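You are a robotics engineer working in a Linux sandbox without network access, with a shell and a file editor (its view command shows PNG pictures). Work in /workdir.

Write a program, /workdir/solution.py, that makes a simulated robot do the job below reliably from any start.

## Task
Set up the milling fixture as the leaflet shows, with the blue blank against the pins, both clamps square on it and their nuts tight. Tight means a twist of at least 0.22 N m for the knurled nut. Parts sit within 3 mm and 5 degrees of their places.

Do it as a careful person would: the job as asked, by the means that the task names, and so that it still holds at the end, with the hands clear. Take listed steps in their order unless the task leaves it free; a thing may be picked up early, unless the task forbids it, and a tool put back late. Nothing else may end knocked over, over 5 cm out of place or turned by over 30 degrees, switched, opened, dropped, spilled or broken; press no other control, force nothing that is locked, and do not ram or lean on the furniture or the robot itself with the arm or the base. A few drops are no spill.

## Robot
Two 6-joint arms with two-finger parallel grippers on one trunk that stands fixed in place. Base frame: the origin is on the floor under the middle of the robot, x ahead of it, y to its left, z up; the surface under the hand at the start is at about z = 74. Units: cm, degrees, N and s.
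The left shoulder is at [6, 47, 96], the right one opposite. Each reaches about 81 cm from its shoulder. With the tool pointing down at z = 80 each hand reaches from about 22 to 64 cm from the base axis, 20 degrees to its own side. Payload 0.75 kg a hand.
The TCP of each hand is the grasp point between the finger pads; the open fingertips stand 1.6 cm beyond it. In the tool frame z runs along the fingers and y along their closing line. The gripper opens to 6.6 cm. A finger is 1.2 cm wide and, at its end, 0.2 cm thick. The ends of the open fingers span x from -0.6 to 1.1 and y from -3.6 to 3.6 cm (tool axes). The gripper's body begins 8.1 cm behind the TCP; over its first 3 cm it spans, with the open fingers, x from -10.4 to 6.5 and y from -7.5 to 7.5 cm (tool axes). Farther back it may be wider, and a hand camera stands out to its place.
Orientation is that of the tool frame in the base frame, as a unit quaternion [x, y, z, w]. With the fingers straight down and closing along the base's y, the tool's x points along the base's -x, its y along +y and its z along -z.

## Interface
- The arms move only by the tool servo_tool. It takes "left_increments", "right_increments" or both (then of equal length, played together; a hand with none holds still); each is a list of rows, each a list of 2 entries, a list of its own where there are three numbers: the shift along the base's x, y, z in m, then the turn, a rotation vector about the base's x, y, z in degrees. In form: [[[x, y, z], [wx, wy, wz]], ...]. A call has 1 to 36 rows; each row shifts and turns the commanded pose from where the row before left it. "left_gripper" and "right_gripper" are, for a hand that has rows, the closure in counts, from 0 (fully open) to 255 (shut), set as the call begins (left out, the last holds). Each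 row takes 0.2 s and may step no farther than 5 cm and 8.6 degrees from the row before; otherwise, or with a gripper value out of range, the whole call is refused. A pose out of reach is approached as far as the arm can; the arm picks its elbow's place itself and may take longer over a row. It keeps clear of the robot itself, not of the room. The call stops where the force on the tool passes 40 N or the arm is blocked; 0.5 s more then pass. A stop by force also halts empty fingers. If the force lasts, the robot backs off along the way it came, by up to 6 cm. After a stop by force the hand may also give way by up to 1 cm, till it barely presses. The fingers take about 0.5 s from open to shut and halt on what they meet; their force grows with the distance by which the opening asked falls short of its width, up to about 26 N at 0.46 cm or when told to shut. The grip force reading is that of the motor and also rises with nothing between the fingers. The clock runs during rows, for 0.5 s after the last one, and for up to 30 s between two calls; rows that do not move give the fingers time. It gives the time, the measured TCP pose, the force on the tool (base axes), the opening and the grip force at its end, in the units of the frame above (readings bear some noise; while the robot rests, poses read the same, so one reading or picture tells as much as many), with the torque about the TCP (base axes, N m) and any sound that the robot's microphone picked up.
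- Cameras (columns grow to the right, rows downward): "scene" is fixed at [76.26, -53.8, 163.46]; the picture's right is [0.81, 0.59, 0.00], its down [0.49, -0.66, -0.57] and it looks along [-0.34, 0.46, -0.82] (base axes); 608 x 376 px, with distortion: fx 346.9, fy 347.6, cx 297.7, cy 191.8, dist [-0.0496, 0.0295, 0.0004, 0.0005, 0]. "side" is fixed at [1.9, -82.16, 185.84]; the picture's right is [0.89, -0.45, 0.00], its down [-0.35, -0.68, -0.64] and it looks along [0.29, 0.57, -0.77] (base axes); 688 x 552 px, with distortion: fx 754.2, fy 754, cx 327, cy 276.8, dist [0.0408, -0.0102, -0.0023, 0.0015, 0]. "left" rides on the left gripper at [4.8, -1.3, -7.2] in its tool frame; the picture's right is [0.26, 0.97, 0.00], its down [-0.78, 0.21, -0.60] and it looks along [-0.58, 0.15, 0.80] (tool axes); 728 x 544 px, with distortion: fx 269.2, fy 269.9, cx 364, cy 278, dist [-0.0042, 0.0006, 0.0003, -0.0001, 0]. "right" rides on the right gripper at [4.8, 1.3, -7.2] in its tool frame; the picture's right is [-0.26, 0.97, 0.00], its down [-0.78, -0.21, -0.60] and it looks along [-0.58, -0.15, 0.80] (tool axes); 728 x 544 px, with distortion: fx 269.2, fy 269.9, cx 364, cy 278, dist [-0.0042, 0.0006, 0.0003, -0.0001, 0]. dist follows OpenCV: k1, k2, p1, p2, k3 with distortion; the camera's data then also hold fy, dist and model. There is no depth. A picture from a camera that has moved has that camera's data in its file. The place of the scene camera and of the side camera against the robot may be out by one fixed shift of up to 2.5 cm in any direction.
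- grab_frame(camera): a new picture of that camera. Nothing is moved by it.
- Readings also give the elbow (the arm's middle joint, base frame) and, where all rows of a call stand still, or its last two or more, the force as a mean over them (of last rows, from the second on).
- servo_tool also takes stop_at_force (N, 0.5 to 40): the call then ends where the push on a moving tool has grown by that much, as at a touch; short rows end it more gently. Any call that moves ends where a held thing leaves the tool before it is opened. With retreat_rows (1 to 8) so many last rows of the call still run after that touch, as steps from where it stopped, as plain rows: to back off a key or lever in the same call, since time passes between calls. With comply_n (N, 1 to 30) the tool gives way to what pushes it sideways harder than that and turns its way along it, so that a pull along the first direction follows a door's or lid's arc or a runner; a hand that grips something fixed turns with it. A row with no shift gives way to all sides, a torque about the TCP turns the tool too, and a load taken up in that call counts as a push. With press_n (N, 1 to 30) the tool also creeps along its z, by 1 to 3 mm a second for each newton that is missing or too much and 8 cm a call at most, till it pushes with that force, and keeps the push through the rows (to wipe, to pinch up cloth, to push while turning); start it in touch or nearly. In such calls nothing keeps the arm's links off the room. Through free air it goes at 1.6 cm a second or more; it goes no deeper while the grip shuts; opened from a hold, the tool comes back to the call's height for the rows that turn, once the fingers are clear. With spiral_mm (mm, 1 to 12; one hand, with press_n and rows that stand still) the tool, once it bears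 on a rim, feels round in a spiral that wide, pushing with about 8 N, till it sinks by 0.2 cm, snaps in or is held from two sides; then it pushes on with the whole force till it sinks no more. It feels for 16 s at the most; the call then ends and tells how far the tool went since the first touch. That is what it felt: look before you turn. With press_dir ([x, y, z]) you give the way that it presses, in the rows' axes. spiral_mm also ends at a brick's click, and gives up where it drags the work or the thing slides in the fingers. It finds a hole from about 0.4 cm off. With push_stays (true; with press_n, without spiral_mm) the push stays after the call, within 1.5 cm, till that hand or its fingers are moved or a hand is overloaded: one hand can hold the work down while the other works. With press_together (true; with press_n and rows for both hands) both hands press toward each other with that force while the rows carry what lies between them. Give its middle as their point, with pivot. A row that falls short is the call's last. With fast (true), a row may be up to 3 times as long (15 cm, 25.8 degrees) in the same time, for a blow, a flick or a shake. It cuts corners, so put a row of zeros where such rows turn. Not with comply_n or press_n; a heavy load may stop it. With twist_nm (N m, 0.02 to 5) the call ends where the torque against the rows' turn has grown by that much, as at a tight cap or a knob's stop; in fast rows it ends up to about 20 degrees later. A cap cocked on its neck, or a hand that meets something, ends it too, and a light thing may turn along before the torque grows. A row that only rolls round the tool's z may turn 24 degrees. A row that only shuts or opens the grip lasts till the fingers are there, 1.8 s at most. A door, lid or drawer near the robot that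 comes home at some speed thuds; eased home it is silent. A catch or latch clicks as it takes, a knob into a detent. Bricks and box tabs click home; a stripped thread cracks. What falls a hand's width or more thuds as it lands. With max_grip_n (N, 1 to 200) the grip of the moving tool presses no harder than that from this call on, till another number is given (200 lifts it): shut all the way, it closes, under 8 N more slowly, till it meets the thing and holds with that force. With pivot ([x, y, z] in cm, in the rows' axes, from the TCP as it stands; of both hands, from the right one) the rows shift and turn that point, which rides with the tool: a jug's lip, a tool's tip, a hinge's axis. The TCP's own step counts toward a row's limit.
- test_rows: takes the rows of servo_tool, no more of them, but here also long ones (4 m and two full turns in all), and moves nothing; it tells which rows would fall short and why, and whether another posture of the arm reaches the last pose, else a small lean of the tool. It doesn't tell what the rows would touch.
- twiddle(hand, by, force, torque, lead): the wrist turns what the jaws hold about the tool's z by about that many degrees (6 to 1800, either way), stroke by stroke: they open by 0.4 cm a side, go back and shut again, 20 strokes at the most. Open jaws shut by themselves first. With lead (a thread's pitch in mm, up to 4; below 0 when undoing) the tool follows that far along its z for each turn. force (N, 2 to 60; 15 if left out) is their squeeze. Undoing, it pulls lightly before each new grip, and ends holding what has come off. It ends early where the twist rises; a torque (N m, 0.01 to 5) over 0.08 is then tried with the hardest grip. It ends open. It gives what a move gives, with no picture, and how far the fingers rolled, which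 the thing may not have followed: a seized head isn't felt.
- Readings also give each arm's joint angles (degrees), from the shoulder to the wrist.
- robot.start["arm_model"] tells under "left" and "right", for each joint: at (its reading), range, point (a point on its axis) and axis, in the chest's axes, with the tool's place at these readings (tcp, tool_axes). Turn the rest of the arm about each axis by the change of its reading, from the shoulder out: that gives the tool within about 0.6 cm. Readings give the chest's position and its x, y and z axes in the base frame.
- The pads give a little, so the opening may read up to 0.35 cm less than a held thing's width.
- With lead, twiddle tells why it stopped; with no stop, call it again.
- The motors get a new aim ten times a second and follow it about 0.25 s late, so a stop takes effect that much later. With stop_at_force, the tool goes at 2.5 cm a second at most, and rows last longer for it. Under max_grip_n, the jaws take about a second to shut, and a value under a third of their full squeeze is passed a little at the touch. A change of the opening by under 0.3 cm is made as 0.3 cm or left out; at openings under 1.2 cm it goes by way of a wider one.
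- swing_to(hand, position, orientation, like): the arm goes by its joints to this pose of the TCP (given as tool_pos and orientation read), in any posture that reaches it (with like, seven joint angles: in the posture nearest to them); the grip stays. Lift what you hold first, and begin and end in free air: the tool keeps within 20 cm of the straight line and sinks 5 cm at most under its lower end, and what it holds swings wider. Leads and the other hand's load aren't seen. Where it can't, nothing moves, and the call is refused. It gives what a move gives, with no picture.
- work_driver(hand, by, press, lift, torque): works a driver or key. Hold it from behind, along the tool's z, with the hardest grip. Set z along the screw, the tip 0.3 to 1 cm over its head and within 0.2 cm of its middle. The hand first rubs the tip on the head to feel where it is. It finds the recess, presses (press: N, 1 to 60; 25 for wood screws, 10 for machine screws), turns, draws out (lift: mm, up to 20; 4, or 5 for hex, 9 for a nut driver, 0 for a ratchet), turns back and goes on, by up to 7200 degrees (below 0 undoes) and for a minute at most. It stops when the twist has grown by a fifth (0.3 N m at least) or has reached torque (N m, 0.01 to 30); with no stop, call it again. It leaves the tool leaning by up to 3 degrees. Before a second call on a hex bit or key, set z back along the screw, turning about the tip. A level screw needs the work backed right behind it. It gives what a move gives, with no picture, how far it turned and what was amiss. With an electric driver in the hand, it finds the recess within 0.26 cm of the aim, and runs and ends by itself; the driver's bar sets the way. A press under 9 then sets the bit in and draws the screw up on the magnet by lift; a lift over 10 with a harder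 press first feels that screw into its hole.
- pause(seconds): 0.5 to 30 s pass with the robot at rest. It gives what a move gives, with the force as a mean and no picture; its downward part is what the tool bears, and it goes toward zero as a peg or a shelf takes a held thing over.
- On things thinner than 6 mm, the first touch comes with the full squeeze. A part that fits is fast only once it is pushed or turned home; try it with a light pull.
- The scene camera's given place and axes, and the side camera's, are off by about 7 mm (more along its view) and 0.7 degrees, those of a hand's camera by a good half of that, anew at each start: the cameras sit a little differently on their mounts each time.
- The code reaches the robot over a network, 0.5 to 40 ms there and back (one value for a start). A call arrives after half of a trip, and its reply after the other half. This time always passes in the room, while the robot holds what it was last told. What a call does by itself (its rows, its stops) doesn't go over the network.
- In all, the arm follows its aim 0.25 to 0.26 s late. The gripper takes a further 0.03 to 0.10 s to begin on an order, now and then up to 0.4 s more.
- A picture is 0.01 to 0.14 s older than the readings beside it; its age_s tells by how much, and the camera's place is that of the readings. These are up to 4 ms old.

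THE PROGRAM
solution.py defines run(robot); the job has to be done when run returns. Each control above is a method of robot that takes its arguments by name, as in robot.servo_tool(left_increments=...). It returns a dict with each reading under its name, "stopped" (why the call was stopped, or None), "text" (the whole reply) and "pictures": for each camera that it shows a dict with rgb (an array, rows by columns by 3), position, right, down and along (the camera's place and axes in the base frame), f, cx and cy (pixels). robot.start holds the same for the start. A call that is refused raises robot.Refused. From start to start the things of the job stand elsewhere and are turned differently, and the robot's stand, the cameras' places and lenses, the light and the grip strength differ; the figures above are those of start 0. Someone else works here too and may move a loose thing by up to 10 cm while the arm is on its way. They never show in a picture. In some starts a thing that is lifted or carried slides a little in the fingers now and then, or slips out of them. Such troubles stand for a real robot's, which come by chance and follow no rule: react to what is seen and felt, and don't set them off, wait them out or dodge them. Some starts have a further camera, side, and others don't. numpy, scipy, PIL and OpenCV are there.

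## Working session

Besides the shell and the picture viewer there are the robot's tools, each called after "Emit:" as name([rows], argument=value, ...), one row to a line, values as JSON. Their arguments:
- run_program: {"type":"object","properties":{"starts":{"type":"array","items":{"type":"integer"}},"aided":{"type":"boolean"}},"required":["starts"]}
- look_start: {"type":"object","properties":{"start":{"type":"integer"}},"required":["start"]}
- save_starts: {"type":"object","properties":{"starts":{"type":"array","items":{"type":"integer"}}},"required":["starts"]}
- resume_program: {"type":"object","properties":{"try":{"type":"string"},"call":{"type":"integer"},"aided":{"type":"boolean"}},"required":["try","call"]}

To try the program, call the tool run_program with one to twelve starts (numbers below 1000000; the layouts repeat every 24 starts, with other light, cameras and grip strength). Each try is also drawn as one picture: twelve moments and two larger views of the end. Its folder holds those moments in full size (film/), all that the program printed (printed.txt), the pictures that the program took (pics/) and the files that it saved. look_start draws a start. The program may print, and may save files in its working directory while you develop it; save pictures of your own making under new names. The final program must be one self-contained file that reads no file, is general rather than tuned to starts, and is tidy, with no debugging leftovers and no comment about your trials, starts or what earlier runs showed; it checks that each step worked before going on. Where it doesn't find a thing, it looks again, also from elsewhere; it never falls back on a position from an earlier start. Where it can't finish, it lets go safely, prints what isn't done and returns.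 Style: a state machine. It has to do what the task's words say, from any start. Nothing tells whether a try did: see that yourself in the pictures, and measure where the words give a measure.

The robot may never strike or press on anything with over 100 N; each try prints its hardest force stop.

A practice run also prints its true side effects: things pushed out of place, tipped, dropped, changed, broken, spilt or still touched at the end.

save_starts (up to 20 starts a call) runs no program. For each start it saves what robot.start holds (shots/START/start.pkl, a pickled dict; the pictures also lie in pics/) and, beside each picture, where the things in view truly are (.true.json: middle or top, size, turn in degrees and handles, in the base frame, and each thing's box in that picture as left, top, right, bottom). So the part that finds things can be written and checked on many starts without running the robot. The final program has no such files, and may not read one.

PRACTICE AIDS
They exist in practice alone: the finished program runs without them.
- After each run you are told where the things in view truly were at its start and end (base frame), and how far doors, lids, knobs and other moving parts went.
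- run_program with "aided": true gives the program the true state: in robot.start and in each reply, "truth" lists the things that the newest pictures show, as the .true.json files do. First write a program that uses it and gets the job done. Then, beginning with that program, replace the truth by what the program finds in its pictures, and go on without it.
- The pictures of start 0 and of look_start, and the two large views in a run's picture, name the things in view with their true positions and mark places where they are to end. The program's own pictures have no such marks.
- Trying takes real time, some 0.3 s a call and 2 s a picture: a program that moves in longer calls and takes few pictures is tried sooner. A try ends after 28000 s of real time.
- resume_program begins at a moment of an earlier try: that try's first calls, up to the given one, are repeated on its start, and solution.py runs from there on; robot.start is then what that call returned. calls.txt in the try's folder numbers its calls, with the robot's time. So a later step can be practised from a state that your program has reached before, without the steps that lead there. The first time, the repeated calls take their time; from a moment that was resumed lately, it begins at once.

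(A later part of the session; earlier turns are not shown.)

```bash
cd /workdir && ls -la src dev && wc -l src/* && cat src/00_head.py && cat src/10_arm.py
```

```text
dev:
total 5888
drwxr-xr-x 2 agent agent    4096 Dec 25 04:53 .
drwxr-xr-x 9 agent agent    4096 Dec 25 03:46 ..
-rw-r--r-- 1 agent agent    3871 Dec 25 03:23 base.py
-rwxr-xr-x 1 agent agent     175 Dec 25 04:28 build.sh
-rw-r--r-- 1 agent agent  527089 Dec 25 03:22 cal.pkl
-rw-r--r-- 1 agent agent    1493 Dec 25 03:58 cal.py
-rw-r--r-- 1 agent agent     927 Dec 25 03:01 geo.py
-rw-r--r-- 1 agent agent  522161 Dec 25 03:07 l00.png
-rw-r--r-- 1 agent agent  494528 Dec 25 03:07 l03.png
-rw-r--r-- 1 agent agent  645102 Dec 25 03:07 l20.png
-rw-r--r-- 1 agent agent  642096 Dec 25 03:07 l23.png
-rw-r--r-- 1 agent agent    2308 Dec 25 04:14 lay.py
-rw-r--r-- 1 agent agent    1794 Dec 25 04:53 lay2.py
-rw-r--r-- 1 agent agent    2585 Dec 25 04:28 ld.py
-rw-r--r-- 1 agent agent 1202785 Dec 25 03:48 m.png
-rw-r--r-- 1 agent agent 1754413 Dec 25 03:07 m2.png
-rw-r--r-- 1 agent agent     218 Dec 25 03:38 mock.py
-rw-r--r-- 1 agent agent     651 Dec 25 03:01 mont.py
-rw-r--r-- 1 agent agent     945 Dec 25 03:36 rec.py
-rw-r--r-- 1 agent agent     598 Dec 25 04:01 sheet.py
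-rw-r--r-- 1 agent agent   70872 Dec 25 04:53 sol.py
-rw-r--r-- 1 agent agent     701 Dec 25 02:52 summ.py
-rw-r--r-- 1 agent agent     763 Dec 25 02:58 summ2.py
-rw-r--r-- 1 agent agent    2824 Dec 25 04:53 t.py
-rw-r--r-- 1 agent agent     510 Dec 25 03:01 t1.py
-rw-r--r-- 1 agent agent     364 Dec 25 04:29 t10.py
-rw-r--r-- 1 agent agent    2703 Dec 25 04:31 t11.py
-rw-r--r-- 1 agent agent    1263 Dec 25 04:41 t12.py
-rw-r--r-- 1 agent agent    1008 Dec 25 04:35 t13.py
-rw-r--r-- 1 agent agent     125 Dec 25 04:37 t14.py
-rw-r--r-- 1 agent agent    1362 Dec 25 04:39 t15.py
-rw-r--r-- 1 agent agent     521 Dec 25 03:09 t2.py
-rw-r--r-- 1 agent agent     899 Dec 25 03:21 t3.py
-rw-r--r-- 1 agent agent    1598 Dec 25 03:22 t4.py
-rw-r--r-- 1 agent agent    1060 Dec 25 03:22 t5.py
-rw-r--r-- 1 agent agent    1188 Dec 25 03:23 t6.py
-rw-r--r-- 1 agent agent    1514 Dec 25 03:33 t7.py
-rw-r--r-- 1 agent agent     989 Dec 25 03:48 t8.py
-rw-r--r-- 1 agent agent    1923 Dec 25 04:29 t9.py
-rw-r--r-- 1 agent agent    5205 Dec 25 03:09 vis.py
-rw-r--r-- 1 agent agent    4040 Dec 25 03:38 x1.py
-rw-r--r-- 1 agent agent     245 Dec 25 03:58 x2.py
-rw-r--r-- 1 agent agent    3855 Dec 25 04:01 x3.py
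-rw-r--r-- 1 agent agent     685 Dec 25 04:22 x4.py
-rw-r--r-- 1 agent agent     963 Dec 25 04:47 x5.py

src:
total 88
drwxr-xr-x 2 agent agent  4096 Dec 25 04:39 .
drwxr-xr-x 9 agent agent  4096 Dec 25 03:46 ..
-rw-r--r-- 1 agent agent  2566 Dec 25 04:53 00_head.py
-rw-r--r-- 1 agent agent 12753 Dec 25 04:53 10_arm.py
-rw-r--r-- 1 agent agent 11140 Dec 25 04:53 20_plate.py
-rw-r--r-- 1 agent agent 13507 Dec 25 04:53 30_shapes.py
-rw-r--r-- 1 agent agent  3978 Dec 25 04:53 40_world.py
-rw-r--r-- 1 agent agent  9355 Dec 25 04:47 42_find.py
-rw-r--r-- 1 agent agent  2153 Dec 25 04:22 45_scout.py
-rw-r--r-- 1 agent agent 11651 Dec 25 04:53 50_plan.py
   99 src/00_head.py
  275 src/10_arm.py
  225 src/20_plate.py
  286 src/30_shapes.py
   98 src/40_world.py
  176 src/42_find.py
   57 src/45_scout.py
  240 src/50_plan.py
 1456 total
"""Sets up the milling fixture: rest buttons, locating pins, heel posts, blank, clamps, washers, nuts.

Lengths are in cm and angles in radians; poses are 4 x 4 matrices in the base frame.
"""
import functools
import itertools
import time
from dataclasses import dataclass

import cv2
import numpy as np
from scipy.optimize import least_squares
from scipy.spatial import ConvexHull

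cv2.setNumThreads(1)
DEG = np.pi / 180
UP = np.array([0.0, 0.0, 1.0])


class Trouble(Exception):
    """A step did not work as expected."""


# ---------------------------------------------------------------- geometry

def rot(vector):
    return cv2.Rodrigues(np.asarray(vector, float))[0]


def rotvec(matrix):
    return cv2.Rodrigues(np.ascontiguousarray(matrix[:3, :3]))[0].ravel()


def rot_y(angle):
    c, s = np.cos(angle), np.sin(angle)
    return np.array([[c, 0, s], [0, 1, 0], [-s, 0, c]])


def rot_z(angle):
    c, s = np.cos(angle), np.sin(angle)
    return np.array([[c, -s, 0], [s, c, 0], [0, 0, 1]])


def frame(position=(0, 0, 0), rotation=np.eye(3)):
    pose = np.eye(4)
    pose[:3, :3], pose[:3, 3] = rotation, position
    return pose


def inverse(pose):
    return frame(-pose[:3, :3].T @ pose[:3, 3], pose[:3, :3].T)


def carry(pose, points):
    return np.asarray(points, float) @ pose[:3, :3].T + pose[:3, 3]


def shifted(pose, shift):
    return frame(pose[:3, 3] + shift, pose[:3, :3])


def twist(start, end):
    """The shift and the turn that lead from one pose to another."""
    return np.r_[end[:3, 3] - start[:3, 3], rotvec(end[:3, :3] @ start[:3, :3].T)]


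def twisted(pose, step):
    return frame(pose[:3, 3] + step[:3], rot(step[3:]) @ pose[:3, :3])


def tool_frame(position, heading, lean):
    """Fingers down, closing level and across the heading, tips leaning out along the heading."""
    return frame(position, rot_z(heading) @ rot_y(np.pi - lean))


def from_axes(position, axes):
    u, _, v = np.linalg.svd(np.array(axes, float).T)
    return frame(position, u @ v)


def from_quaternion(position, quaternion):
    *axis, w = quaternion
    size = np.linalg.norm(axis)
    return frame(position, rot(np.array(axis) / max(size, 1e-9) * 2 * np.arctan2(size, w)))


def to_quaternion(pose):
    vector = rotvec(pose)
    angle = np.linalg.norm(vector)
    return [*(vector / max(angle, 1e-9) * np.sin(angle / 2)), np.cos(angle / 2)]


def wrap(angle, period=2 * np.pi):
    return (angle + period / 2) % period - period / 2


def unit(vector):
    return vector / np.maximum(np.linalg.norm(vector, axis=-1, keepdims=True), 1e-9)


# ---------------------------------------------------------------- arms

UPPER_ARM, FOREARM, HAND = np.array([5.957, 0, 30.007]), 30.0, 19.98
ELBOW_STRAIGHT = np.arctan2(UPPER_ARM[0], UPPER_ARM[2])
JOINT_LOW = np.array([-170, -95, 30, -120, 12, -165]) * DEG
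JOINT_HIGH = np.array([170, 66, 165, 120, 120, 165]) * DEG
FULL_OPENING, FINGERTIP = 6.6, np.array([0.38, 0, 1.3])


def chain(shoulder, q):
    """The tool's pose, and a point on and the direction of each joint's axis."""
    base = rot_z(q[0])
    upper = base @ rot_y(q[1])
    fore = upper @ rot_y(q[2])
    rolled = fore @ rot_z(q[3])
    tool = rolled @ rot_y(q[4]) @ rot_z(q[5])
    elbow = shoulder + upper @ UPPER_ARM
    wrist = elbow + fore[:, 2] * FOREARM
    points = np.array([shoulder, shoulder, elbow, wrist, wrist, wrist])
    axes = np.array([UP, base[:, 1], base[:, 1], fore[:, 2], rolled[:, 1], tool[:, 2]])
    return frame(wrist + tool[:, 2] * HAND, tool), points, axes


def jacobian(shoulder, q):
    tool, points, axes = chain(shoulder, q)
    return np.vstack([np.cross(axes, tool[:3, 3] - points).T, axes.T])


def joints_at(shoulder, pose):
    """The elbow-up joint angles for a tool pose, or None where it is out of reach."""
    wrist = pose[:3, 3] - pose[:3, 2] * HAND - shoulder
    upper = np.linalg.norm(UPPER_ARM)
    cos = (wrist @ wrist - upper ** 2 - FOREARM ** 2) / (2 * upper * FOREARM)
    if abs(cos) > 1:
        return None
    bend, swing = np.arccos(cos), np.arctan2(wrist[1], wrist[0])
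    lift = np.arctan2(np.hypot(*wrist[:2]), wrist[2]) - np.arctan2(FOREARM * np.sin(bend), upper + FOREARM * cos)
    m = (rot_z(swing) @ rot_y(lift + bend)).T @ pose[:3, :3]
    return np.array([swing, lift - ELBOW_STRAIGHT, bend + ELBOW_STRAIGHT, np.arctan2(m[1, 2], m[0, 2]),
                     np.arccos(np.clip(m[2, 2], -1, 1)), np.arctan2(m[2, 1], -m[2, 0])])


class Arm:
    """One arm, steered by its joints. It learns how far each soft joint stays behind its command."""

    def __init__(self, link, side):
        self.link, self.side = link, side
        start = link.reading
        model, picture = start["arm_model"][side], start["pictures"][side]
        chest = np.array(start["chest position"])
        self.shoulder = np.round(chest + model["point"][1], 1)
        tool = from_axes(chest + model["tcp"], model["tool_axes"])
        tool[:3, 3] = start[side + "_tool_pos"]
        self.nominal_mount = inverse(tool) @ camera_pose(picture)
        self.mount = self.nominal_mount.copy()
        self.offsets, self.footing, self.trim = np.zeros(6), np.eye(4), np.zeros(3)
        self.wood = None
        self.aim = tool
        self.in_step = False
        self.sense = np.zeros(6)
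        self.load = 0.0
        # Per joint: lag per unit of gravity lever, constant lag, friction lag, lag per kg carried.
        self.lag = np.array([[0, 0, 0.32, 0], [-1.4, 0.1, 0.8, -0.8], [-0.7, 0, 0.47, -1.2],
                             [-1.0, 0, 0.2, -2], [-0.6, 0, 0.1, -2], [0, 0, 0.35, 0]]) * DEG
        self.lag_doubt = np.array([np.diag(np.square([0.3, 0.1, 0.1, 1.0]) * DEG ** 2)] * 6)
        self.q = None
        self.update()

    # ----- readings

    def update(self):
        """Merge the rounded readings into one set of joint angles."""
        reading, side = self.link.reading, self.side
        mirror = -1 if side == "left" else 1
        read = np.array(reading[side + "_joint angles"])[[0, 1, 3, 4, 5, 6]] * [mirror, 1, 1, mirror, 1, mirror] * DEG
        tool = from_quaternion(reading[side + "_tool_pos"], reading[side + "_orientation"])
        weight = 1 / np.r_[[0.008] * 3, [0.04 * DEG] * 3]
        design = np.vstack([jacobian(self.shoulder, read) * weight[:, None], np.eye(6) / (0.03 * DEG)])
        miss = np.r_[twist(chain(self.shoulder, read)[0], tool) * weight, np.zeros(6)]
        self.q = read + np.linalg.lstsq(design, miss, rcond=None)[0]
        self.width = reading[side + "_width"]
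        self.force = np.array(reading[side + "_force"])

    def pose_at(self, q):
        return shifted(self.footing @ chain(self.shoulder, q + self.offsets)[0], self.trim)

    @property
    def pose(self):
        return self.pose_at(self.q)

    def solve(self, pose, slack=0.0):
        """The joint readings that put the tool truly at a pose, or None."""
        q = joints_at(self.shoulder, inverse(self.footing) @ shifted(pose, -self.trim))
        if q is None:
            return None
        q = q - self.offsets
        return q if np.all((q > JOINT_LOW - slack) & (q < JOINT_HIGH + slack)) else None

    def need(self, pose):
        q = self.solve(pose, 6 * DEG)
        if q is None:
            raise Trouble(f"a pose is out of the {self.side} arm's reach")
        return q

    def bearing(self, position):
        return np.arctan2(position[1] - self.shoulder[1], position[0] - self.shoulder[0])

    # ----- the lag of the joints

    def levers(self, q, sense):
        tool, points, axes = chain(self.shoulder, q)
        masses = np.array([points[2], points[3], tool[:3, 3] - 11 * tool[:3, 2], tool[:3, 3]])
        lever = -np.cross(axes[None], masses[:, None] - points[None])[..., 2]
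        lever[0, 2:] = lever[1, 3:] = 0
        own = np.array([0.9, 0.6, 1.0, 0]) @ lever / [1, 100, 55, 12, 12, 12]
        return np.stack([own, np.ones(6), sense, self.load * lever[3] / [1, 55, 35, 20, 20, 20]], axis=1)

    def lag_at(self, q, sense):
        return (self.levers(q, sense) * self.lag).sum(axis=1)

    def learn_lag(self, slid):
        seen = joints_at(self.shoulder, self.aim) - self.q
        for j, x in enumerate(self.levers(self.q, self.sense)):
            if slid[j]:
                self.lag_doubt[j, 1, 1] += (0.025 * DEG) ** 2
                spread = self.lag_doubt[j] @ x
                gain = spread / (x @ spread + (0.22 * DEG) ** 2)
                self.lag[j] += gain * np.clip(seen[j] - x @ self.lag[j], -0.8 * DEG, 0.8 * DEG)
                self.lag_doubt[j] -= np.outer(gain, spread)

    # ----- commands

    def send(self, commands, rest=0, **options):
        """Play commanded joint angles as rows."""
        rows = []
        for q in commands:
            pose = chain(self.shoulder, q)[0]
            step = twist(self.aim, pose)
            count = int(max(np.linalg.norm(step[:3]) / 4.9, np.linalg.norm(step[3:]) / (8.5 * DEG))) + 1
            rows += [[list(step[:3] / count / 100), list(step[3:] / count / DEG)]] * count
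            self.aim = pose
        rows += [[[0, 0, 0], [0, 0, 0]]] * rest
        for first in range(0, len(rows), 36):
            reply = self.link.call("servo_tool", **{self.side + "_increments": rows[first:first + 36]}, **options)
            if reply["stopped"]:
                self.aim, self.in_step = chain(self.shoulder, self.q + self.lag_at(self.q, np.zeros(6)))[0], False
                raise Stopped(reply["stopped"])

    def get_in_step(self):
        """Give the arm an absolute command, so that the commanded pose is known again."""
        self.aim = chain(self.shoulder, self.q + self.lag_at(self.q, np.zeros(6)))[0]
        self.link.call("swing_to", hand=self.side, position=list(self.aim[:3, 3]), orientation=to_quaternion(self.aim),
                       like=list(self.link.reading[self.side + "_joint angles"]))
        self.in_step, self.sense = True, np.zeros(6)

    def follow(self, path, free=True, **options):
        """Go through joint readings, one a row, each commanded ahead by the lag."""
        if not self.in_step:
            self.get_in_step()
        start, commands, last = self.q, [], self.q
        for q in path:
            moves = np.abs(q - last) > 0.08 * DEG
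            self.sense = np.where(moves, np.sign(q - last), self.sense)
            commands.append(q + self.lag_at(q, self.sense))
            last = np.where(moves, q, last)
        self.send(commands, **options)
        if free:
            self.learn_lag((self.q - start) * self.sense > 0.15 * DEG)

    def way(self, start, pose, pace, straight):
        """Joint readings, one a row, that lead from others to a pose: straight for the tool, or even in the joints."""
        first, goal = self.pose_at(start), self.need(pose)
        step = twist(first, pose)
        turn = max(np.linalg.norm(step[3:]), np.abs(goal - start).max())
        rows = max(np.linalg.norm(step[:3]) / pace, turn / (min(pace, 4) * 2 * DEG))
        count = int(rows) + (2 if rows > 0.6 else 1) + (rows > 3)
        speeds = np.minimum(np.minimum(np.arange(1, count + 1) * 0.55, np.arange(count, 0, -1) * 0.35), 1)
        fractions = np.cumsum(speeds) / speeds.sum()
        return [self.need(twisted(first, step * f)) if straight else start + (goal - start) * f for f in fractions]

    def swing(self, pose, pace=4.0, **options):
        self.follow(self.way(self.q, pose, pace, False), **options)

    def line(self, pose, pace=1.5, **options):
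        self.follow(self.way(self.q, pose, pace, True), **options)

    def raised(self, pose, height, back=0.0):
        """A pose lifted to a height, and drawn toward the shoulder by at least so much or until it is in reach."""
        inward = unit((self.shoulder - pose[:3, 3]) * [1, 1, 0])
        for more in np.arange(0, 12, 0.5):
            result = shifted(pose, max(0, height - pose[2, 3]) * UP + (back + more) * inward)
            if self.solve(result, 3 * DEG) is not None:
                return result
        return shifted(pose, max(0, height - pose[2, 3]) * UP)

    def nudge(self, goal, push=np.zeros(6), **options):
        """Correct a small miss, joint by joint: on from the present command, or back across the friction."""
        command = joints_at(self.shoulder, self.aim)
        miss = goal - self.q
        sense = np.where(np.abs(miss) > 0.03 * DEG, np.sign(miss), 0)
        fresh = goal + self.lag_at(goal, 0.85 * sense)
        onward = command + miss
        onward = np.where((fresh - onward) * sense > 0, fresh, onward)
        command = np.where(sense == 0, command, np.where(sense == self.sense, onward, fresh))
        self.sense = np.where(sense == 0, self.sense, sense)
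        self.send([command], **options)

    def settle(self, pose, within, tries=2):
        """Nudge until the fingertips are within so much of their place along each base axis."""
        for _ in range(tries):
            if np.all(np.abs(carry(pose, FINGERTIP) - carry(self.pose, FINGERTIP)) < within):
                break
            self.nudge(self.need(pose))

    def opened(self, opening):
        """The option that sets the fingers as a call begins."""
        return {self.side + "_gripper": round(float(np.clip(255 * (1 - opening / FULL_OPENING), 0, 255)))}

    def grip(self, opening):
        self.send([], rest=1, **self.opened(opening))

    def press(self, force, **options):
        """Let the robot push the tool straight down; the commanded pose is then no longer known."""
        self.in_step = False
        self.link.call("servo_tool", **{self.side + "_increments": [[[0, 0, 0], [0, 0, 0]]] * 2}, press_n=force,
                       press_dir=[0, 0, -1], **options)

    # ----- the hand's camera

    def adjust(self, errors):
        """Take on the errors of the joints' readings, of the camera's mount and of the shoulder's place."""
        self.offsets, self.mount = errors[:6], twisted(self.nominal_mount, errors[6:12])
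        self.footing = moved(np.eye(4), np.r_[errors[12:], 0], self.shoulder)

    def true_camera(self, nominal):
        return self.pose_at(joints_at(self.shoulder, nominal @ inverse(self.nominal_mount))) @ self.mount

    def look(self):
        time.sleep(0.25)
        view = View(self.link.picture(self.side))
        view.arm, view.opening = self, self.width
        return self.place(view)

    def place(self, view):
        """Give a picture the pose that the best known errors imply."""
        view.pose = self.true_camera(view.nominal)
        view.tool = view.pose @ inverse(self.mount)
        view.fingers = fingers_at(view.tool, view.opening)
        return view


class Stopped(Trouble):
    """A move ended early."""


class Link:
    """Passes calls to the robot and keeps both arms' readings fresh."""

    def __init__(self, robot):
        self.robot, self.reading = robot, robot.start
        self.arms = {side: Arm(self, side) for side in ("left", "right")}

    def call(self, name, **arguments):
        try:
            self.reading = getattr(self.robot, name)(**arguments)
        except self.robot.Refused as refusal:
            raise Trouble(f"{name} was refused: {refusal}") from refusal
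        for arm in self.arms.values():
            arm.update()
        return self.reading

    def picture(self, camera):
        return self.robot.grab_frame(camera=camera)["pictures"][camera]
```

```bash
cd /workdir && cat src/20_plate.py src/30_shapes.py
```

```text
# ---------------------------------------------------------------- pictures

def camera_pose(picture):
    return from_axes(picture["position"], [picture["right"], picture["down"], picture["along"]])


class View:
    """A picture, its lens and the best known pose of its camera."""

    def __init__(self, picture):
        self.rgb = np.asarray(picture["rgb"], np.uint8)
        self.nominal = self.pose = camera_pose(picture)
        self.focal = np.array([picture["f"], picture.get("fy", picture["f"])], float)
        self.centre = np.array([picture["cx"], picture["cy"]], float)
        self.lens = np.array(picture.get("dist", np.zeros(5)), float)
        self.arm = self.tool = self.opening = self.field = self.colours = None
        self.fingers = []

    @property
    def eye(self):
        return self.pose[:3, 3]

    def project(self, points, pose=None):
        pose = self.pose if pose is None else pose
        local = (np.asarray(points, float) - pose[:3, 3]) @ pose[:3, :3]
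        depth = np.maximum(local[..., 2], 1e-3)
        x, y = local[..., 0] / depth, local[..., 1] / depth
        k1, k2, p1, p2, _ = self.lens
        r = np.minimum(x * x + y * y, 4)
        swell = 1 + k1 * r + k2 * r * r
        bent = [x * swell + 2 * p1 * x * y + p2 * (r + 2 * x * x), y * swell + p1 * (r + 2 * y * y) + 2 * p2 * x * y]
        return np.stack(bent, axis=-1) * self.focal + self.centre

    def rays(self, pixels):
        matrix = np.array([[self.focal[0], 0, self.centre[0]], [0, self.focal[1], self.centre[1]], [0, 0, 1]])
        flat = cv2.undistortPoints(np.asarray(pixels, float).reshape(-1, 1, 2), matrix, self.lens).reshape(-1, 2)
        return unit(np.c_[flat, np.ones(len(flat))] @ self.pose[:3, :3].T)

    def on_level(self, pixels, height):
        rays = self.rays(pixels)
        return self.eye + rays * ((height - self.eye[2]) / np.minimum(rays[:, 2], -1e-3))[:, None]

    def sample(self, image, points, outside=np.nan):
        return sample(image, self.project(points), outside)


def sample(image, pixels, outside=np.nan):
    """Interpolated values of an image at pixels of any shape."""
    flat = np.clip(pixels, -9, 9999).astype(np.float32).reshape(-1, 2)
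    count, columns = len(flat), 1024
    flat = np.vstack([flat, np.zeros((-count % columns, 2), np.float32)]).reshape(-1, columns, 2)
    values = cv2.remap(image, flat, None, cv2.INTER_LINEAR, borderValue=(outside,) * 4)
    return values.reshape((-1,) + image.shape[2:])[:count].reshape(pixels.shape[:-1] + image.shape[2:])


def level_grid(centre, half_x, half_y, per_cm):
    x, y = np.meshgrid(np.arange(-half_x, half_x, 1 / per_cm), np.arange(-half_y, half_y, 1 / per_cm), indexing="ij")
    return np.stack([x, y, np.zeros_like(x)], axis=-1) + centre


def disc(radius, half):
    steps = np.arange(-half, half + 1)
    return np.clip(radius + 0.5 - np.hypot(*np.meshgrid(steps, steps)), 0, 1).astype(np.float32)


# ---------------------------------------------------------------- the plate

PLATE_HEIGHT, PLATE_HALF = 2.4, np.array([8.0, 12.0])
HOLE_RADIUS = 0.44
HOLES = np.array([[2 * row - 5, 8 - 2 * column, 0] for row in range(6) for column in range(9)], float)
BUTTON_HOLES, PIN_HOLES, POST_HOLES, STUD_HOLES = (20, 13, 24), (9, 1, 7), (47, 51), (29, 33)
RINGS = np.full(len(HOLES), "-")
RINGS[list(BUTTON_HOLES)], RINGS[list(PIN_HOLES)], RINGS[list(POST_HOLES)] = "y", "w", "r"


def dark_spots(view, centre):
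    """Hole-like spots on the level of the plate, each with the colour of the ring round it."""
    per_cm = 12
    grid = level_grid(centre, 22, 28, per_cm)
    image = view.sample(view.rgb.astype(np.float32), grid, 0)
    light = image.max(axis=2)
    inner, ring = disc(0.33 * per_cm, 12), disc(0.8 * per_cm, 12) - disc(0.58 * per_cm, 12)
    around = cv2.erode(cv2.blur(light, (3, 3)), (ring > 0.5).astype(np.uint8))
    contrast = cv2.GaussianBlur((around - cv2.filter2D(light, -1, inner / inner.sum())) / (around + 15), (0, 0), 1.2)
    peaks = (contrast == cv2.dilate(contrast, np.ones((11, 11)))) & (contrast > 0.15)
    colours = cv2.filter2D(image, -1, ring / ring.sum())[peaks] + 1
    if len(colours) < 10:
        return grid[:0, 0], RINGS[:0]
    red, green, blue = (colours / np.median(colours, axis=0)).T
    white = np.minimum(np.minimum(red, green), blue) > 1.2
    return grid[peaks], np.select([red > 1.35 * green, green > 1.35 * blue, white], ["r", "y", "w"], "-")


def match_holes(view, centre):
    """Recognise the plate's pattern with no more than a rough camera pose: hole numbers and their pixels."""
    spots, colours = dark_spots(view, centre)
    seen, pattern = spots[:, 0] + 1j * spots[:, 1], HOLES[:, 0] + 1j * HOLES[:, 1]
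    flat = np.c_[np.ones(len(HOLES)), HOLES[:, :2]]
    curved = np.c_[flat, HOLES[:, :2] ** 2, HOLES[:, 0] * HOLES[:, 1]]
    pairs = [(i, j) for i in np.flatnonzero(np.isin(colours, ["r", "y"])) for j in np.flatnonzero(RINGS == colours[i])]
    best, match = 24, None
    for (i, j), (k, m) in itertools.combinations(pairs, 2):
        scale = (seen[i] - seen[k]) / (pattern[j] - pattern[m]) if j != m else 0
        if not 0.75 < abs(scale) < 1.3:
            continue
        expected = seen[i] + scale * (pattern - pattern[j])
        for _ in range(4):
            distance = np.abs(expected[:, None] - seen)
            nearest, close = distance.argmin(axis=1), distance.min(axis=1) < 0.5
            if close.sum() < 6:
                break
            design = flat if close.sum() < 14 else curved
            expected = design @ np.linalg.lstsq(design[close], seen[nearest[close]], rcond=1e-4)[0]
        agree = RINGS == colours[nearest]
        score = close.sum() + 3 * (close & agree & (RINGS != "-")).sum() - 3 * (close & ~agree).sum()
        if score > best:
            best, match = score, (np.flatnonzero(close), view.project(spots[nearest[close]]))
    return match


def measure_holes(view, plate, camera):
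    """Hole numbers and exact pixels, near where a camera pose expects them."""
    per_cm, half, reach = 16, 10, 7
    offsets = level_grid(np.zeros(3), (half + reach + 0.5) / per_cm, (half + reach + 0.5) / per_cm, per_cm)
    offsets[..., :2] += 0.5 / per_cm
    pixels = view.project(carry(plate, HOLES[:, None, None] + offsets), camera)
    patches = sample(view.rgb.max(axis=2).astype(np.float32), pixels)
    template, mask = -disc(HOLE_RADIUS * per_cm, half), disc(0.62 * per_cm, half)
    numbers, places = [], []
    for number, patch in enumerate(patches):
        if np.isnan(patch).any() or number in STUD_HOLES:
            continue
        fit = np.nan_to_num(cv2.matchTemplate(patch, template, cv2.TM_CCOEFF_NORMED, mask=mask), posinf=0)
        i, j = np.unravel_index(fit.argmax(), fit.shape)
        if fit[i, j] > 0.8 and 0 < min(i, j) and max(i, j) < 2 * reach:
            peak = [(a - c) / (2 * (a - 2 * b + c) - 1e-9) for a, b, c in (fit[i - 1:i + 2, j], fit[i, j - 1:j + 2])]
            numbers.append(number)
            places.append(HOLES[number] + np.array([i - reach + peak[0], j - reach + peak[1], 0]) / per_cm)
    return np.array(numbers, int), view.project(carry(plate, np.reshape(places, (-1, 3))), camera)


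def resect(view, points, pixels, camera, doubt=(3, 0.2)):
    """The camera pose that shows points at pixels, its covariance, and each point's miss in pixels."""
    prior = 0.15 / np.repeat(doubt, 3)

    def misses(step):
        return np.r_[(view.project(points, twisted(camera, step)) - pixels).ravel(), step * prior]

    fit = least_squares(misses, np.zeros(6), loss="cauchy", f_scale=0.4, x_scale=np.repeat([1, 0.05], 3))
    covariance = np.linalg.inv(fit.jac.T @ fit.jac + np.diag(prior ** 2) * 1e-3) * 0.2 ** 2
    return twisted(camera, fit.x), covariance, np.linalg.norm(fit.fun[:-6].reshape(-1, 2), axis=1)


def sight_plate(view, plate, camera, least=10, doubt=(3, 0.2)):
    """The camera's pose and covariance from the holes in its picture, or None."""
    for _ in range(2):
        numbers, pixels = measure_holes(view, plate, camera)
        if len(numbers) < least:
            return None
        camera, covariance, miss = resect(view, carry(plate, HOLES[numbers]), pixels, camera, doubt)
    return (camera, covariance) if (miss < 0.5).sum() >= least else None


class Survey:
    """Finds the plate, and by it each arm's joint offsets and camera mount."""

    DOUBT = np.r_[np.array([1.2, 0.3, 0.3, 3, 3, 3]) * DEG, [0.4] * 3, [0.4 * DEG] * 3, [0.5] * 3, [0.3 * DEG] * 2]

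    def __init__(self, arms, bench):
        self.arms, self.bench = list(arms), bench
        self.plate = None
        self.sightings = []
        self.values = np.zeros(4 + len(self.DOUBT) * len(self.arms))

    def count(self, arm):
        return sum(sighting[0] is arm for sighting in self.sightings)

    def add(self, view):
        """Use a hand camera's picture if it shows the plate."""
        camera, plate = view.pose, self.plate
        if self.count(view.arm) < 4:
            guess = np.r_[view.on_level(view.centre * [1, 0.6], self.bench)[0, :2], self.bench + PLATE_HEIGHT]
            match = match_holes(view, guess if plate is None else plate[:3, 3])
            if match is None:
                return False
            if plate is None:
                plate = self.place_plate(HOLES[match[0]], view.on_level(match[1], guess[2]))
            camera = resect(view, carry(plate, HOLES[match[0]]), match[1], camera)[0]
        found = sight_plate(view, plate, camera)
        if found is None:
            return False
        if self.plate is None:
            self.plate = plate
            self.values[:4] = *plate[:3, 3], rotvec(plate)[2]
        noise = np.diag(np.r_[[0.015] * 3, [0.04 * DEG] * 3] ** 2)
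        whiten = np.linalg.cholesky(np.linalg.inv(found[1] + noise)).T
        self.sightings.append((view.arm, view.nominal, inverse(plate) @ found[0], whiten))
        return True

    @staticmethod
    def place_plate(holes, places):
        a, b = holes - holes.mean(axis=0), places - places.mean(axis=0)
        turn = rot_z(np.arctan2(np.cross(a, b)[:, 2].sum(), (a * b).sum()))
        return frame(places.mean(axis=0) - turn @ holes.mean(axis=0), turn)

    def adopt(self, values):
        self.values, self.plate = values, frame(values[:3], rot_z(values[3]))
        for arm, errors in zip(self.arms, values[4:].reshape(len(self.arms), -1)):
            arm.adjust(errors)

    def solve(self):
        """Fit everything to all sightings; gives the typical miss, in units of its expected size."""
        doubt = np.tile(self.DOUBT, len(self.arms))

        def misses(values):
            self.adopt(values.copy())
            rows = [whiten @ twist(arm.true_camera(nominal), self.plate @ seen)
                    for arm, nominal, seen, whiten in self.sightings]
            return np.r_[np.ravel(rows), values[4:] / doubt, (values[2] - self.bench - PLATE_HEIGHT) / 0.5]

        fit = least_squares(misses, self.values, loss="soft_l1", f_scale=2, x_scale=np.r_[1, 1, 1, 0.02, doubt],
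                            ftol=1e-4, max_nfev=30)
        self.adopt(fit.x)
        return np.sqrt(np.mean(fit.fun[:6 * len(self.sightings)] ** 2))

# ---------------------------------------------------------------- shapes

def circle(radius, height, count=24):
    angles = (np.arange(count) + 0.5) * 2 * np.pi / count
    return np.c_[radius * np.cos(angles), radius * np.sin(angles), np.full(count, height)]


def box(xs, ys, zs):
    return np.array(list(itertools.product(xs, ys, zs)), float)


def rectangle(xs, ys, height):
    return box(xs, ys, [height])[[0, 1, 3, 2]]


def between(start, end, spacing):
    count = max(1, round(np.linalg.norm(np.subtract(end, start)) / spacing))
    return start + np.subtract(end, start) * ((np.arange(count) + 0.5) / count)[:, None]


class Shape:
    """A body made of convex solids, with the edges by which a camera knows it."""

    def __init__(self, spacing=0.2):
        self.spacing = spacing
        self.solids, self.barrels = [], []
        self.corners, self.points, self.tangents = np.zeros((3, 0, 3))

    def solid(self, corners):
        self.solids.append(np.unique(ConvexHull(corners).equations.round(3), axis=0))
        self.corners = np.vstack([self.corners, corners])
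        self.middle = (self.corners.min(axis=0) + self.corners.max(axis=0)) / 2
        self.radius = np.linalg.norm(self.corners - self.middle, axis=1).max()
        return self

    def edges(self, starts, ends):
        for start, end in zip(starts, ends):
            points = between(start, end, self.spacing)
            self.points = np.vstack([self.points, points])
            self.tangents = np.vstack([self.tangents, np.tile(unit(end - start), (len(points), 1))])
        return self

    def loop(self, corners):
        return self.edges(corners, np.roll(corners, -1, axis=0))

    def rim(self, radius, height):
        return self.loop(circle(radius, height, max(16, round(2 * np.pi * radius / self.spacing))))

    def barrel(self, radius, bottom, top):
        self.barrels.append((radius, between([0, 0, bottom], [0, 0, top], self.spacing)))
        return self.solid(np.vstack([circle(radius, bottom, 16), circle(radius, top, 16)]))

    def prism(self, near, far):
        return self.solid(np.vstack([near, far])).loop(near).loop(far).edges(near, far)

    def block(self, xs, ys, zs):
        return self.prism(rectangle(xs, ys, zs[0]), rectangle(xs, ys, zs[1]))

    def skin(self):
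        """Points on the body that anything running into it would meet."""
        sides = [axis[::2] + offset for radius, axis in self.barrels for offset in circle(radius, 0, 8)]
        return np.vstack([self.points[::2], *sides])

    def distance(self, points):
        """How far points in the shape's frame lie outside it, at the least."""
        return np.min([(points @ planes[:, :3].T + planes[:, 3]).max(axis=-1) for planes in self.solids], axis=0)

    def hides(self, points, eye, margin):
        """Which points lie behind the shape, grown by a margin; all in the shape's frame."""
        hidden = np.zeros(len(points), bool)
        for planes in self.solids:
            gap = points @ planes[:, :3].T + planes[:, 3] - margin
            slope = (eye - points) @ planes[:, :3].T
            cross = -gap / np.where(slope == 0, 1e-9, slope)
            enter = np.where(slope < 0, cross, 0).max(axis=1).clip(min=0)
            hidden |= enter < np.where(slope >= 0, cross, 1).min(axis=1).clip(max=1)
        return hidden

    def outline(self, eye):
        """Points and directions of the edges and silhouettes seen from an eye; all in the shape's frame."""
        points, tangents = [self.points], [self.tangents]
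        for radius, axis in self.barrels:
            turn = np.arccos(min(1, radius / max(np.hypot(*eye[:2]), 1e-6)))
            for angle in np.arctan2(eye[1], eye[0]) + np.array([turn, -turn]):
                points.append(axis + radius * np.array([np.cos(angle), np.sin(angle), 0]))
                tangents.append(np.tile(UP, (len(axis), 1)))
        points, tangents = np.vstack(points), np.vstack(tangents)
        seen = ~self.hides(points, eye, -0.015) & (np.abs((unit(eye - points) * tangents).sum(axis=1)) < 0.97)
        return points[seen], tangents[seen]


SHANK, HEAD_RADIUS, SHANK_RADIUS = 1.4, 0.7, 0.39


def peg_shape(length, bevel):
    shape = Shape(0.16).barrel(SHANK_RADIUS, 0.18, SHANK).barrel(HEAD_RADIUS, SHANK, length - bevel)
    shape.rim(SHANK_RADIUS, 0.18).rim(HEAD_RADIUS, SHANK).rim(HEAD_RADIUS, length - bevel)
    if bevel > 0.1:
        shape.solid(np.vstack([circle(HEAD_RADIUS, length - bevel, 16), circle(HEAD_RADIUS - bevel, length, 16)]))
        shape.rim(HEAD_RADIUS - bevel, length)
    return shape


def clamp_shape():
    """A strap clamp, its slot on the z axis and its nose toward -x."""
    side = np.array([[-2.8, 0, 0], [5.2, 0, 0], [5.2, 0, 1.2], [-1.5, 0, 1.2], [-2.8, 0, 0.5]])
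    slot = circle(0.475, 1.2, 16)
    slot[:, 0] += 0.25 * np.sign(slot[:, 0])
    return Shape(0.25).prism(side - [0, 1.2, 0], side + [0, 1.2, 0]).loop(slot)


def finger_shape(side):
    """A finger, its pad in the plane y = 0."""
    shape = Shape(0.5)
    sections = [rectangle(xs, side * np.array(ys), z) for xs, ys, z in (
        ((-0.2, 0.95), (0, 0.2), 1.6), ((-2.2, 2.15), (0.5, 2.5), -4.0), ((-2.6, 3.3), (0.6, 2.9), -5.2),
        ((-2.0, 3.0), (0.7, 2.9), -7.3))]
    for near, far in zip(sections, sections[1:]):
        shape.prism(near, far)
    return shape


def plate_shape():
    shape = Shape(0.5).block((-8, 8), (-12, 12), (-PLATE_HEIGHT, 0))
    for corner in box((-6.7, 6.7), (-10.7, 10.7), [0]):
        shape.prism(corner + circle(0.7, 0, 8), corner + circle(0.7, 0.7, 8))
    return shape


def board_shape():
    shape = Shape(0.5).block((-6, 6), (-2.5, 2.5), (0, 0.8))
    for x in (-3, 3):
        shape.solid(np.vstack([circle(0.8, 0.8, 8), circle(0.8, 1.7, 8)]) + [x, 0, 0])
    return shape


def leaflet_shape():
    """A sheet that leans back from its foot on the y axis, with the base under it."""
    sheet = np.array([[0, -21, 0.3], [0, 21, 0.3], [14.1, 21, 26.7], [14.1, -21, 26.7]])
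    shape = Shape(0.8).solid(np.vstack([sheet, rectangle((0, 19.5), (-21, 21), 0)])).loop(sheet)
    shape.skin = np.vstack([between(a, b, 2) for a, b in zip(between(*sheet[:2], 2), between(*sheet[:1:-1], 2))])
    return shape


def palm_shape():
    """The gripper behind its fingers: rail, camera, bracket and motor."""
    shape = Shape().solid(box((-3, 3.5), (-7.5, 7.5), (-11, -7.3))).solid(box((3.5, 6.8), (-3, 3), (-11, -6.3)))
    return shape.solid(box((-10.4, 0), (-3, 3), (-15, -9))).solid(box((-4.5, 5), (-4.5, 4.5), (-24, -11)))


SHAPES = {
    "button": peg_shape(2.6, 0.03),
    "pin": peg_shape(3.6, 0.2),
    "post": peg_shape(3.8, 0.03),
    "blank": Shape(0.4).block((-1.9, 1.9), (-7.5, 7.5), (0, 1.2)),
    "clamp": clamp_shape(),
    "washer": Shape().barrel(1.1, 0, 0.4).rim(1.1, 0.38).rim(1.1, 0.02).rim(0.44, 0.38),
    "nut": Shape(0.25).barrel(1.5, 0.5, 1.65).barrel(0.9, 0, 0.5).rim(1.5, 1.65).rim(1.5, 0.5).rim(0.42, 1.7),
    "stud": Shape().barrel(0.39, 0, 4.85).rim(0.39, 4.85),
    "stand": Shape(0.7).block((-7, 7), (-7.5, 7.5), (0, 2.2)),
    "board": board_shape(),
    "plate": plate_shape(),
    "leaflet": leaflet_shape(),
}
FINGERS, PALM = {side: finger_shape(side) for side in (1, -1)}, palm_shape()


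def fingers_at(tool, opening):
    return [(FINGERS[side], tool @ frame([0, side * opening / 2, 0])) for side in FINGERS]


# ---------------------------------------------------------------- fitting shapes to pictures

def edge_field(view):
    """Per pixel, how clear an edge runs through it, as a vector at twice the angle of the edge's normal."""
    if view.field is None:
        tone = np.log(cv2.GaussianBlur(view.rgb.astype(np.float32), (0, 0), 0.8) + 25)
        tone += 4 * (tone - tone.mean(axis=2, keepdims=True))
        dx, dy = cv2.Sobel(tone, -1, 1, 0, scale=1 / 8), cv2.Sobel(tone, -1, 0, 1, scale=1 / 8)
        doubled = np.stack([(dx * dx - dy * dy).mean(axis=2), 2 * (dx * dy).mean(axis=2)], axis=-1)
        size = np.linalg.norm(doubled, axis=2) + 1e-9
        ridge = np.maximum(np.sqrt(size) - 0.9 * cv2.GaussianBlur(np.sqrt(size), (0, 0), 2.0), 0)
        view.field = doubled * (ridge / (ridge + 0.008) / size)[..., None]
    return view.field


def in_sight(view, points, bodies):
    """Which points are in the picture and hidden neither by the hand's fingers nor by the given bodies."""
    pixels = view.project(points)
    seen = np.all((pixels > 4) & (pixels < np.array(view.rgb.shape[1::-1]) - 5), axis=1)
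    seen &= (points - view.eye) @ view.pose[:3, 2] > 2
    way = unit(points.mean(axis=0) - view.eye)
    spread = np.linalg.norm(points - points.mean(axis=0), axis=1).max()
    for shape, pose in [*view.fingers, *bodies]:
        if np.linalg.norm(np.cross(carry(pose, shape.middle) - view.eye, way)) < shape.radius + spread:
            back = inverse(pose)
            seen &= ~shape.hides(carry(back, points + 0.15 * unit(view.eye - points)), carry(back, view.eye), 0.04)
    return seen


class Trace:
    """A shape's outline in a picture, and how it moves when the shape does."""

    def __init__(self, view, shape, pose, bodies=()):
        self.view = view
        points, tangents = shape.outline(carry(inverse(pose), view.eye))
        points, tangents = carry(pose, points), tangents @ pose[:3, :3].T
        seen = in_sight(view, points, bodies)
        self.points, self.share = points[seen], seen.mean()
        self.pixels = view.project(self.points)
        self.along = unit(view.project(self.points + 0.01 * tangents[seen]) - self.pixels)
        self.normals = self.along[:, ::-1] * [1, -1]

    def motion(self, freedoms, pivot):
        """Pixels moved per unit of each freedom: freedom by point by axis."""
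        moved = self.points + 0.01 * (freedoms[:, None, :3] + np.cross(freedoms[:, None, 3:], self.points - pivot))
        return (self.view.project(moved) - self.pixels) / 0.01

    def support(self, pixels):
        """How well edges in the picture bear out each point, from -1 to 1."""
        x, y = self.normals.T
        return (sample(edge_field(self.view), pixels, 0) * np.stack([x * x - y * y, 2 * x * y], axis=1)).sum(axis=-1)

    def steps(self, offsets):
        """The change of colour across the outline, at offsets along its normals."""
        across = np.r_[offsets - 0.6, offsets + 0.6][:, None, None] * self.normals[:, None, None]
        along = np.array([-1.0, 0, 1.0])[:, None] * self.along[:, None, None]
        colours = sample(self.view.rgb.astype(np.float32), self.pixels[:, None, None] + across + along, 0).mean(axis=2)
        step = np.linalg.norm(colours[:, :len(offsets)] - colours[:, len(offsets):], axis=-1)
        return step / (step.max(axis=1, keepdims=True) + 0.06 * (colours.mean(axis=(1, 2))[:, None] + 25))


def traces_of(shape, pose, views, bodies):
    return [trace for trace in (Trace(view, shape, pose, bodies) for view in views) if len(trace.points) >= 8]


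def support_of(traces):
    return np.concatenate([trace.support(trace.pixels) for trace in traces]).mean() if traces else 0.0


def moved(pose, step, pivot):
    return frame(pivot + step[:3], rot(step[3:])) @ shifted(pose, -pivot)


def search(shape, pose, views, freedoms, bodies=(), pivot=None):
    """The best supported pose within one unit of each freedom (a row of shift and turn)."""
    pivot = carry(pose, shape.middle) if pivot is None else pivot
    traces = traces_of(shape, pose, views, bodies)
    if not traces:
        return pose
    motions = [trace.motion(freedoms, pivot) for trace in traces]
    counts = np.max([np.linalg.norm(motion, axis=2).mean(axis=1) for motion in motions], axis=0) / 1.2
    counts = np.ceil(counts / max(1, (np.prod(2 * counts + 1) / 4000) ** (1 / len(counts)))).astype(int)
    grid = np.array(list(itertools.product(*[np.linspace(-1, 1, 2 * count + 1) for count in counts])))
    total = sum(trace.support(trace.pixels + np.tensordot(grid, motion, 1)).sum(axis=1)
                for trace, motion in zip(traces, motions))
    total = total / sum(len(trace.points) for trace in traces) - 0.02 * (grid ** 2).sum(axis=1)
    return moved(pose, grid[total.argmax()] @ freedoms, pivot)


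def refine(shape, pose, views, freedoms, bodies=(), pivot=None):
    """Fit a pose that is right to about two pixels; gives it with its support."""
    pivot = carry(pose, shape.middle) if pivot is None else pivot
    offsets, total = np.arange(-3.5, 3.6, 0.5), np.zeros(len(freedoms))
    for width in (1.5, 1.0):
        traces = traces_of(shape, pose, views, bodies)
        if not traces:
            return pose, 0.0
        design = np.vstack([(trace.motion(freedoms, pivot) * trace.normals).sum(axis=2).T for trace in traces])
        steps = np.vstack([trace.steps(offsets) for trace in traces]) ** 3
        change = np.zeros(len(freedoms))
        for _ in range(10):
            weights = steps * np.exp(-0.5 * ((offsets - (design @ change)[:, None]) / width) ** 2)
            mass = weights.sum(axis=1) + 1e-9
            weighted = design.T * mass / (mass + 0.5)
            change = np.linalg.solve(weighted @ design + 8 * np.eye(len(change)),
                                     weighted @ (weights @ offsets / mass) - 8 * total)
        pose, total = moved(pose, change @ freedoms, pivot), total + change
    return pose, support_of(traces_of(shape, pose, views, bodies))


def level_freedoms(shift, turn=0.0, rise=0.0):
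    sizes = np.array([shift, shift, rise, 0, 0, turn])
    return np.diag(sizes)[sizes > 0]
```

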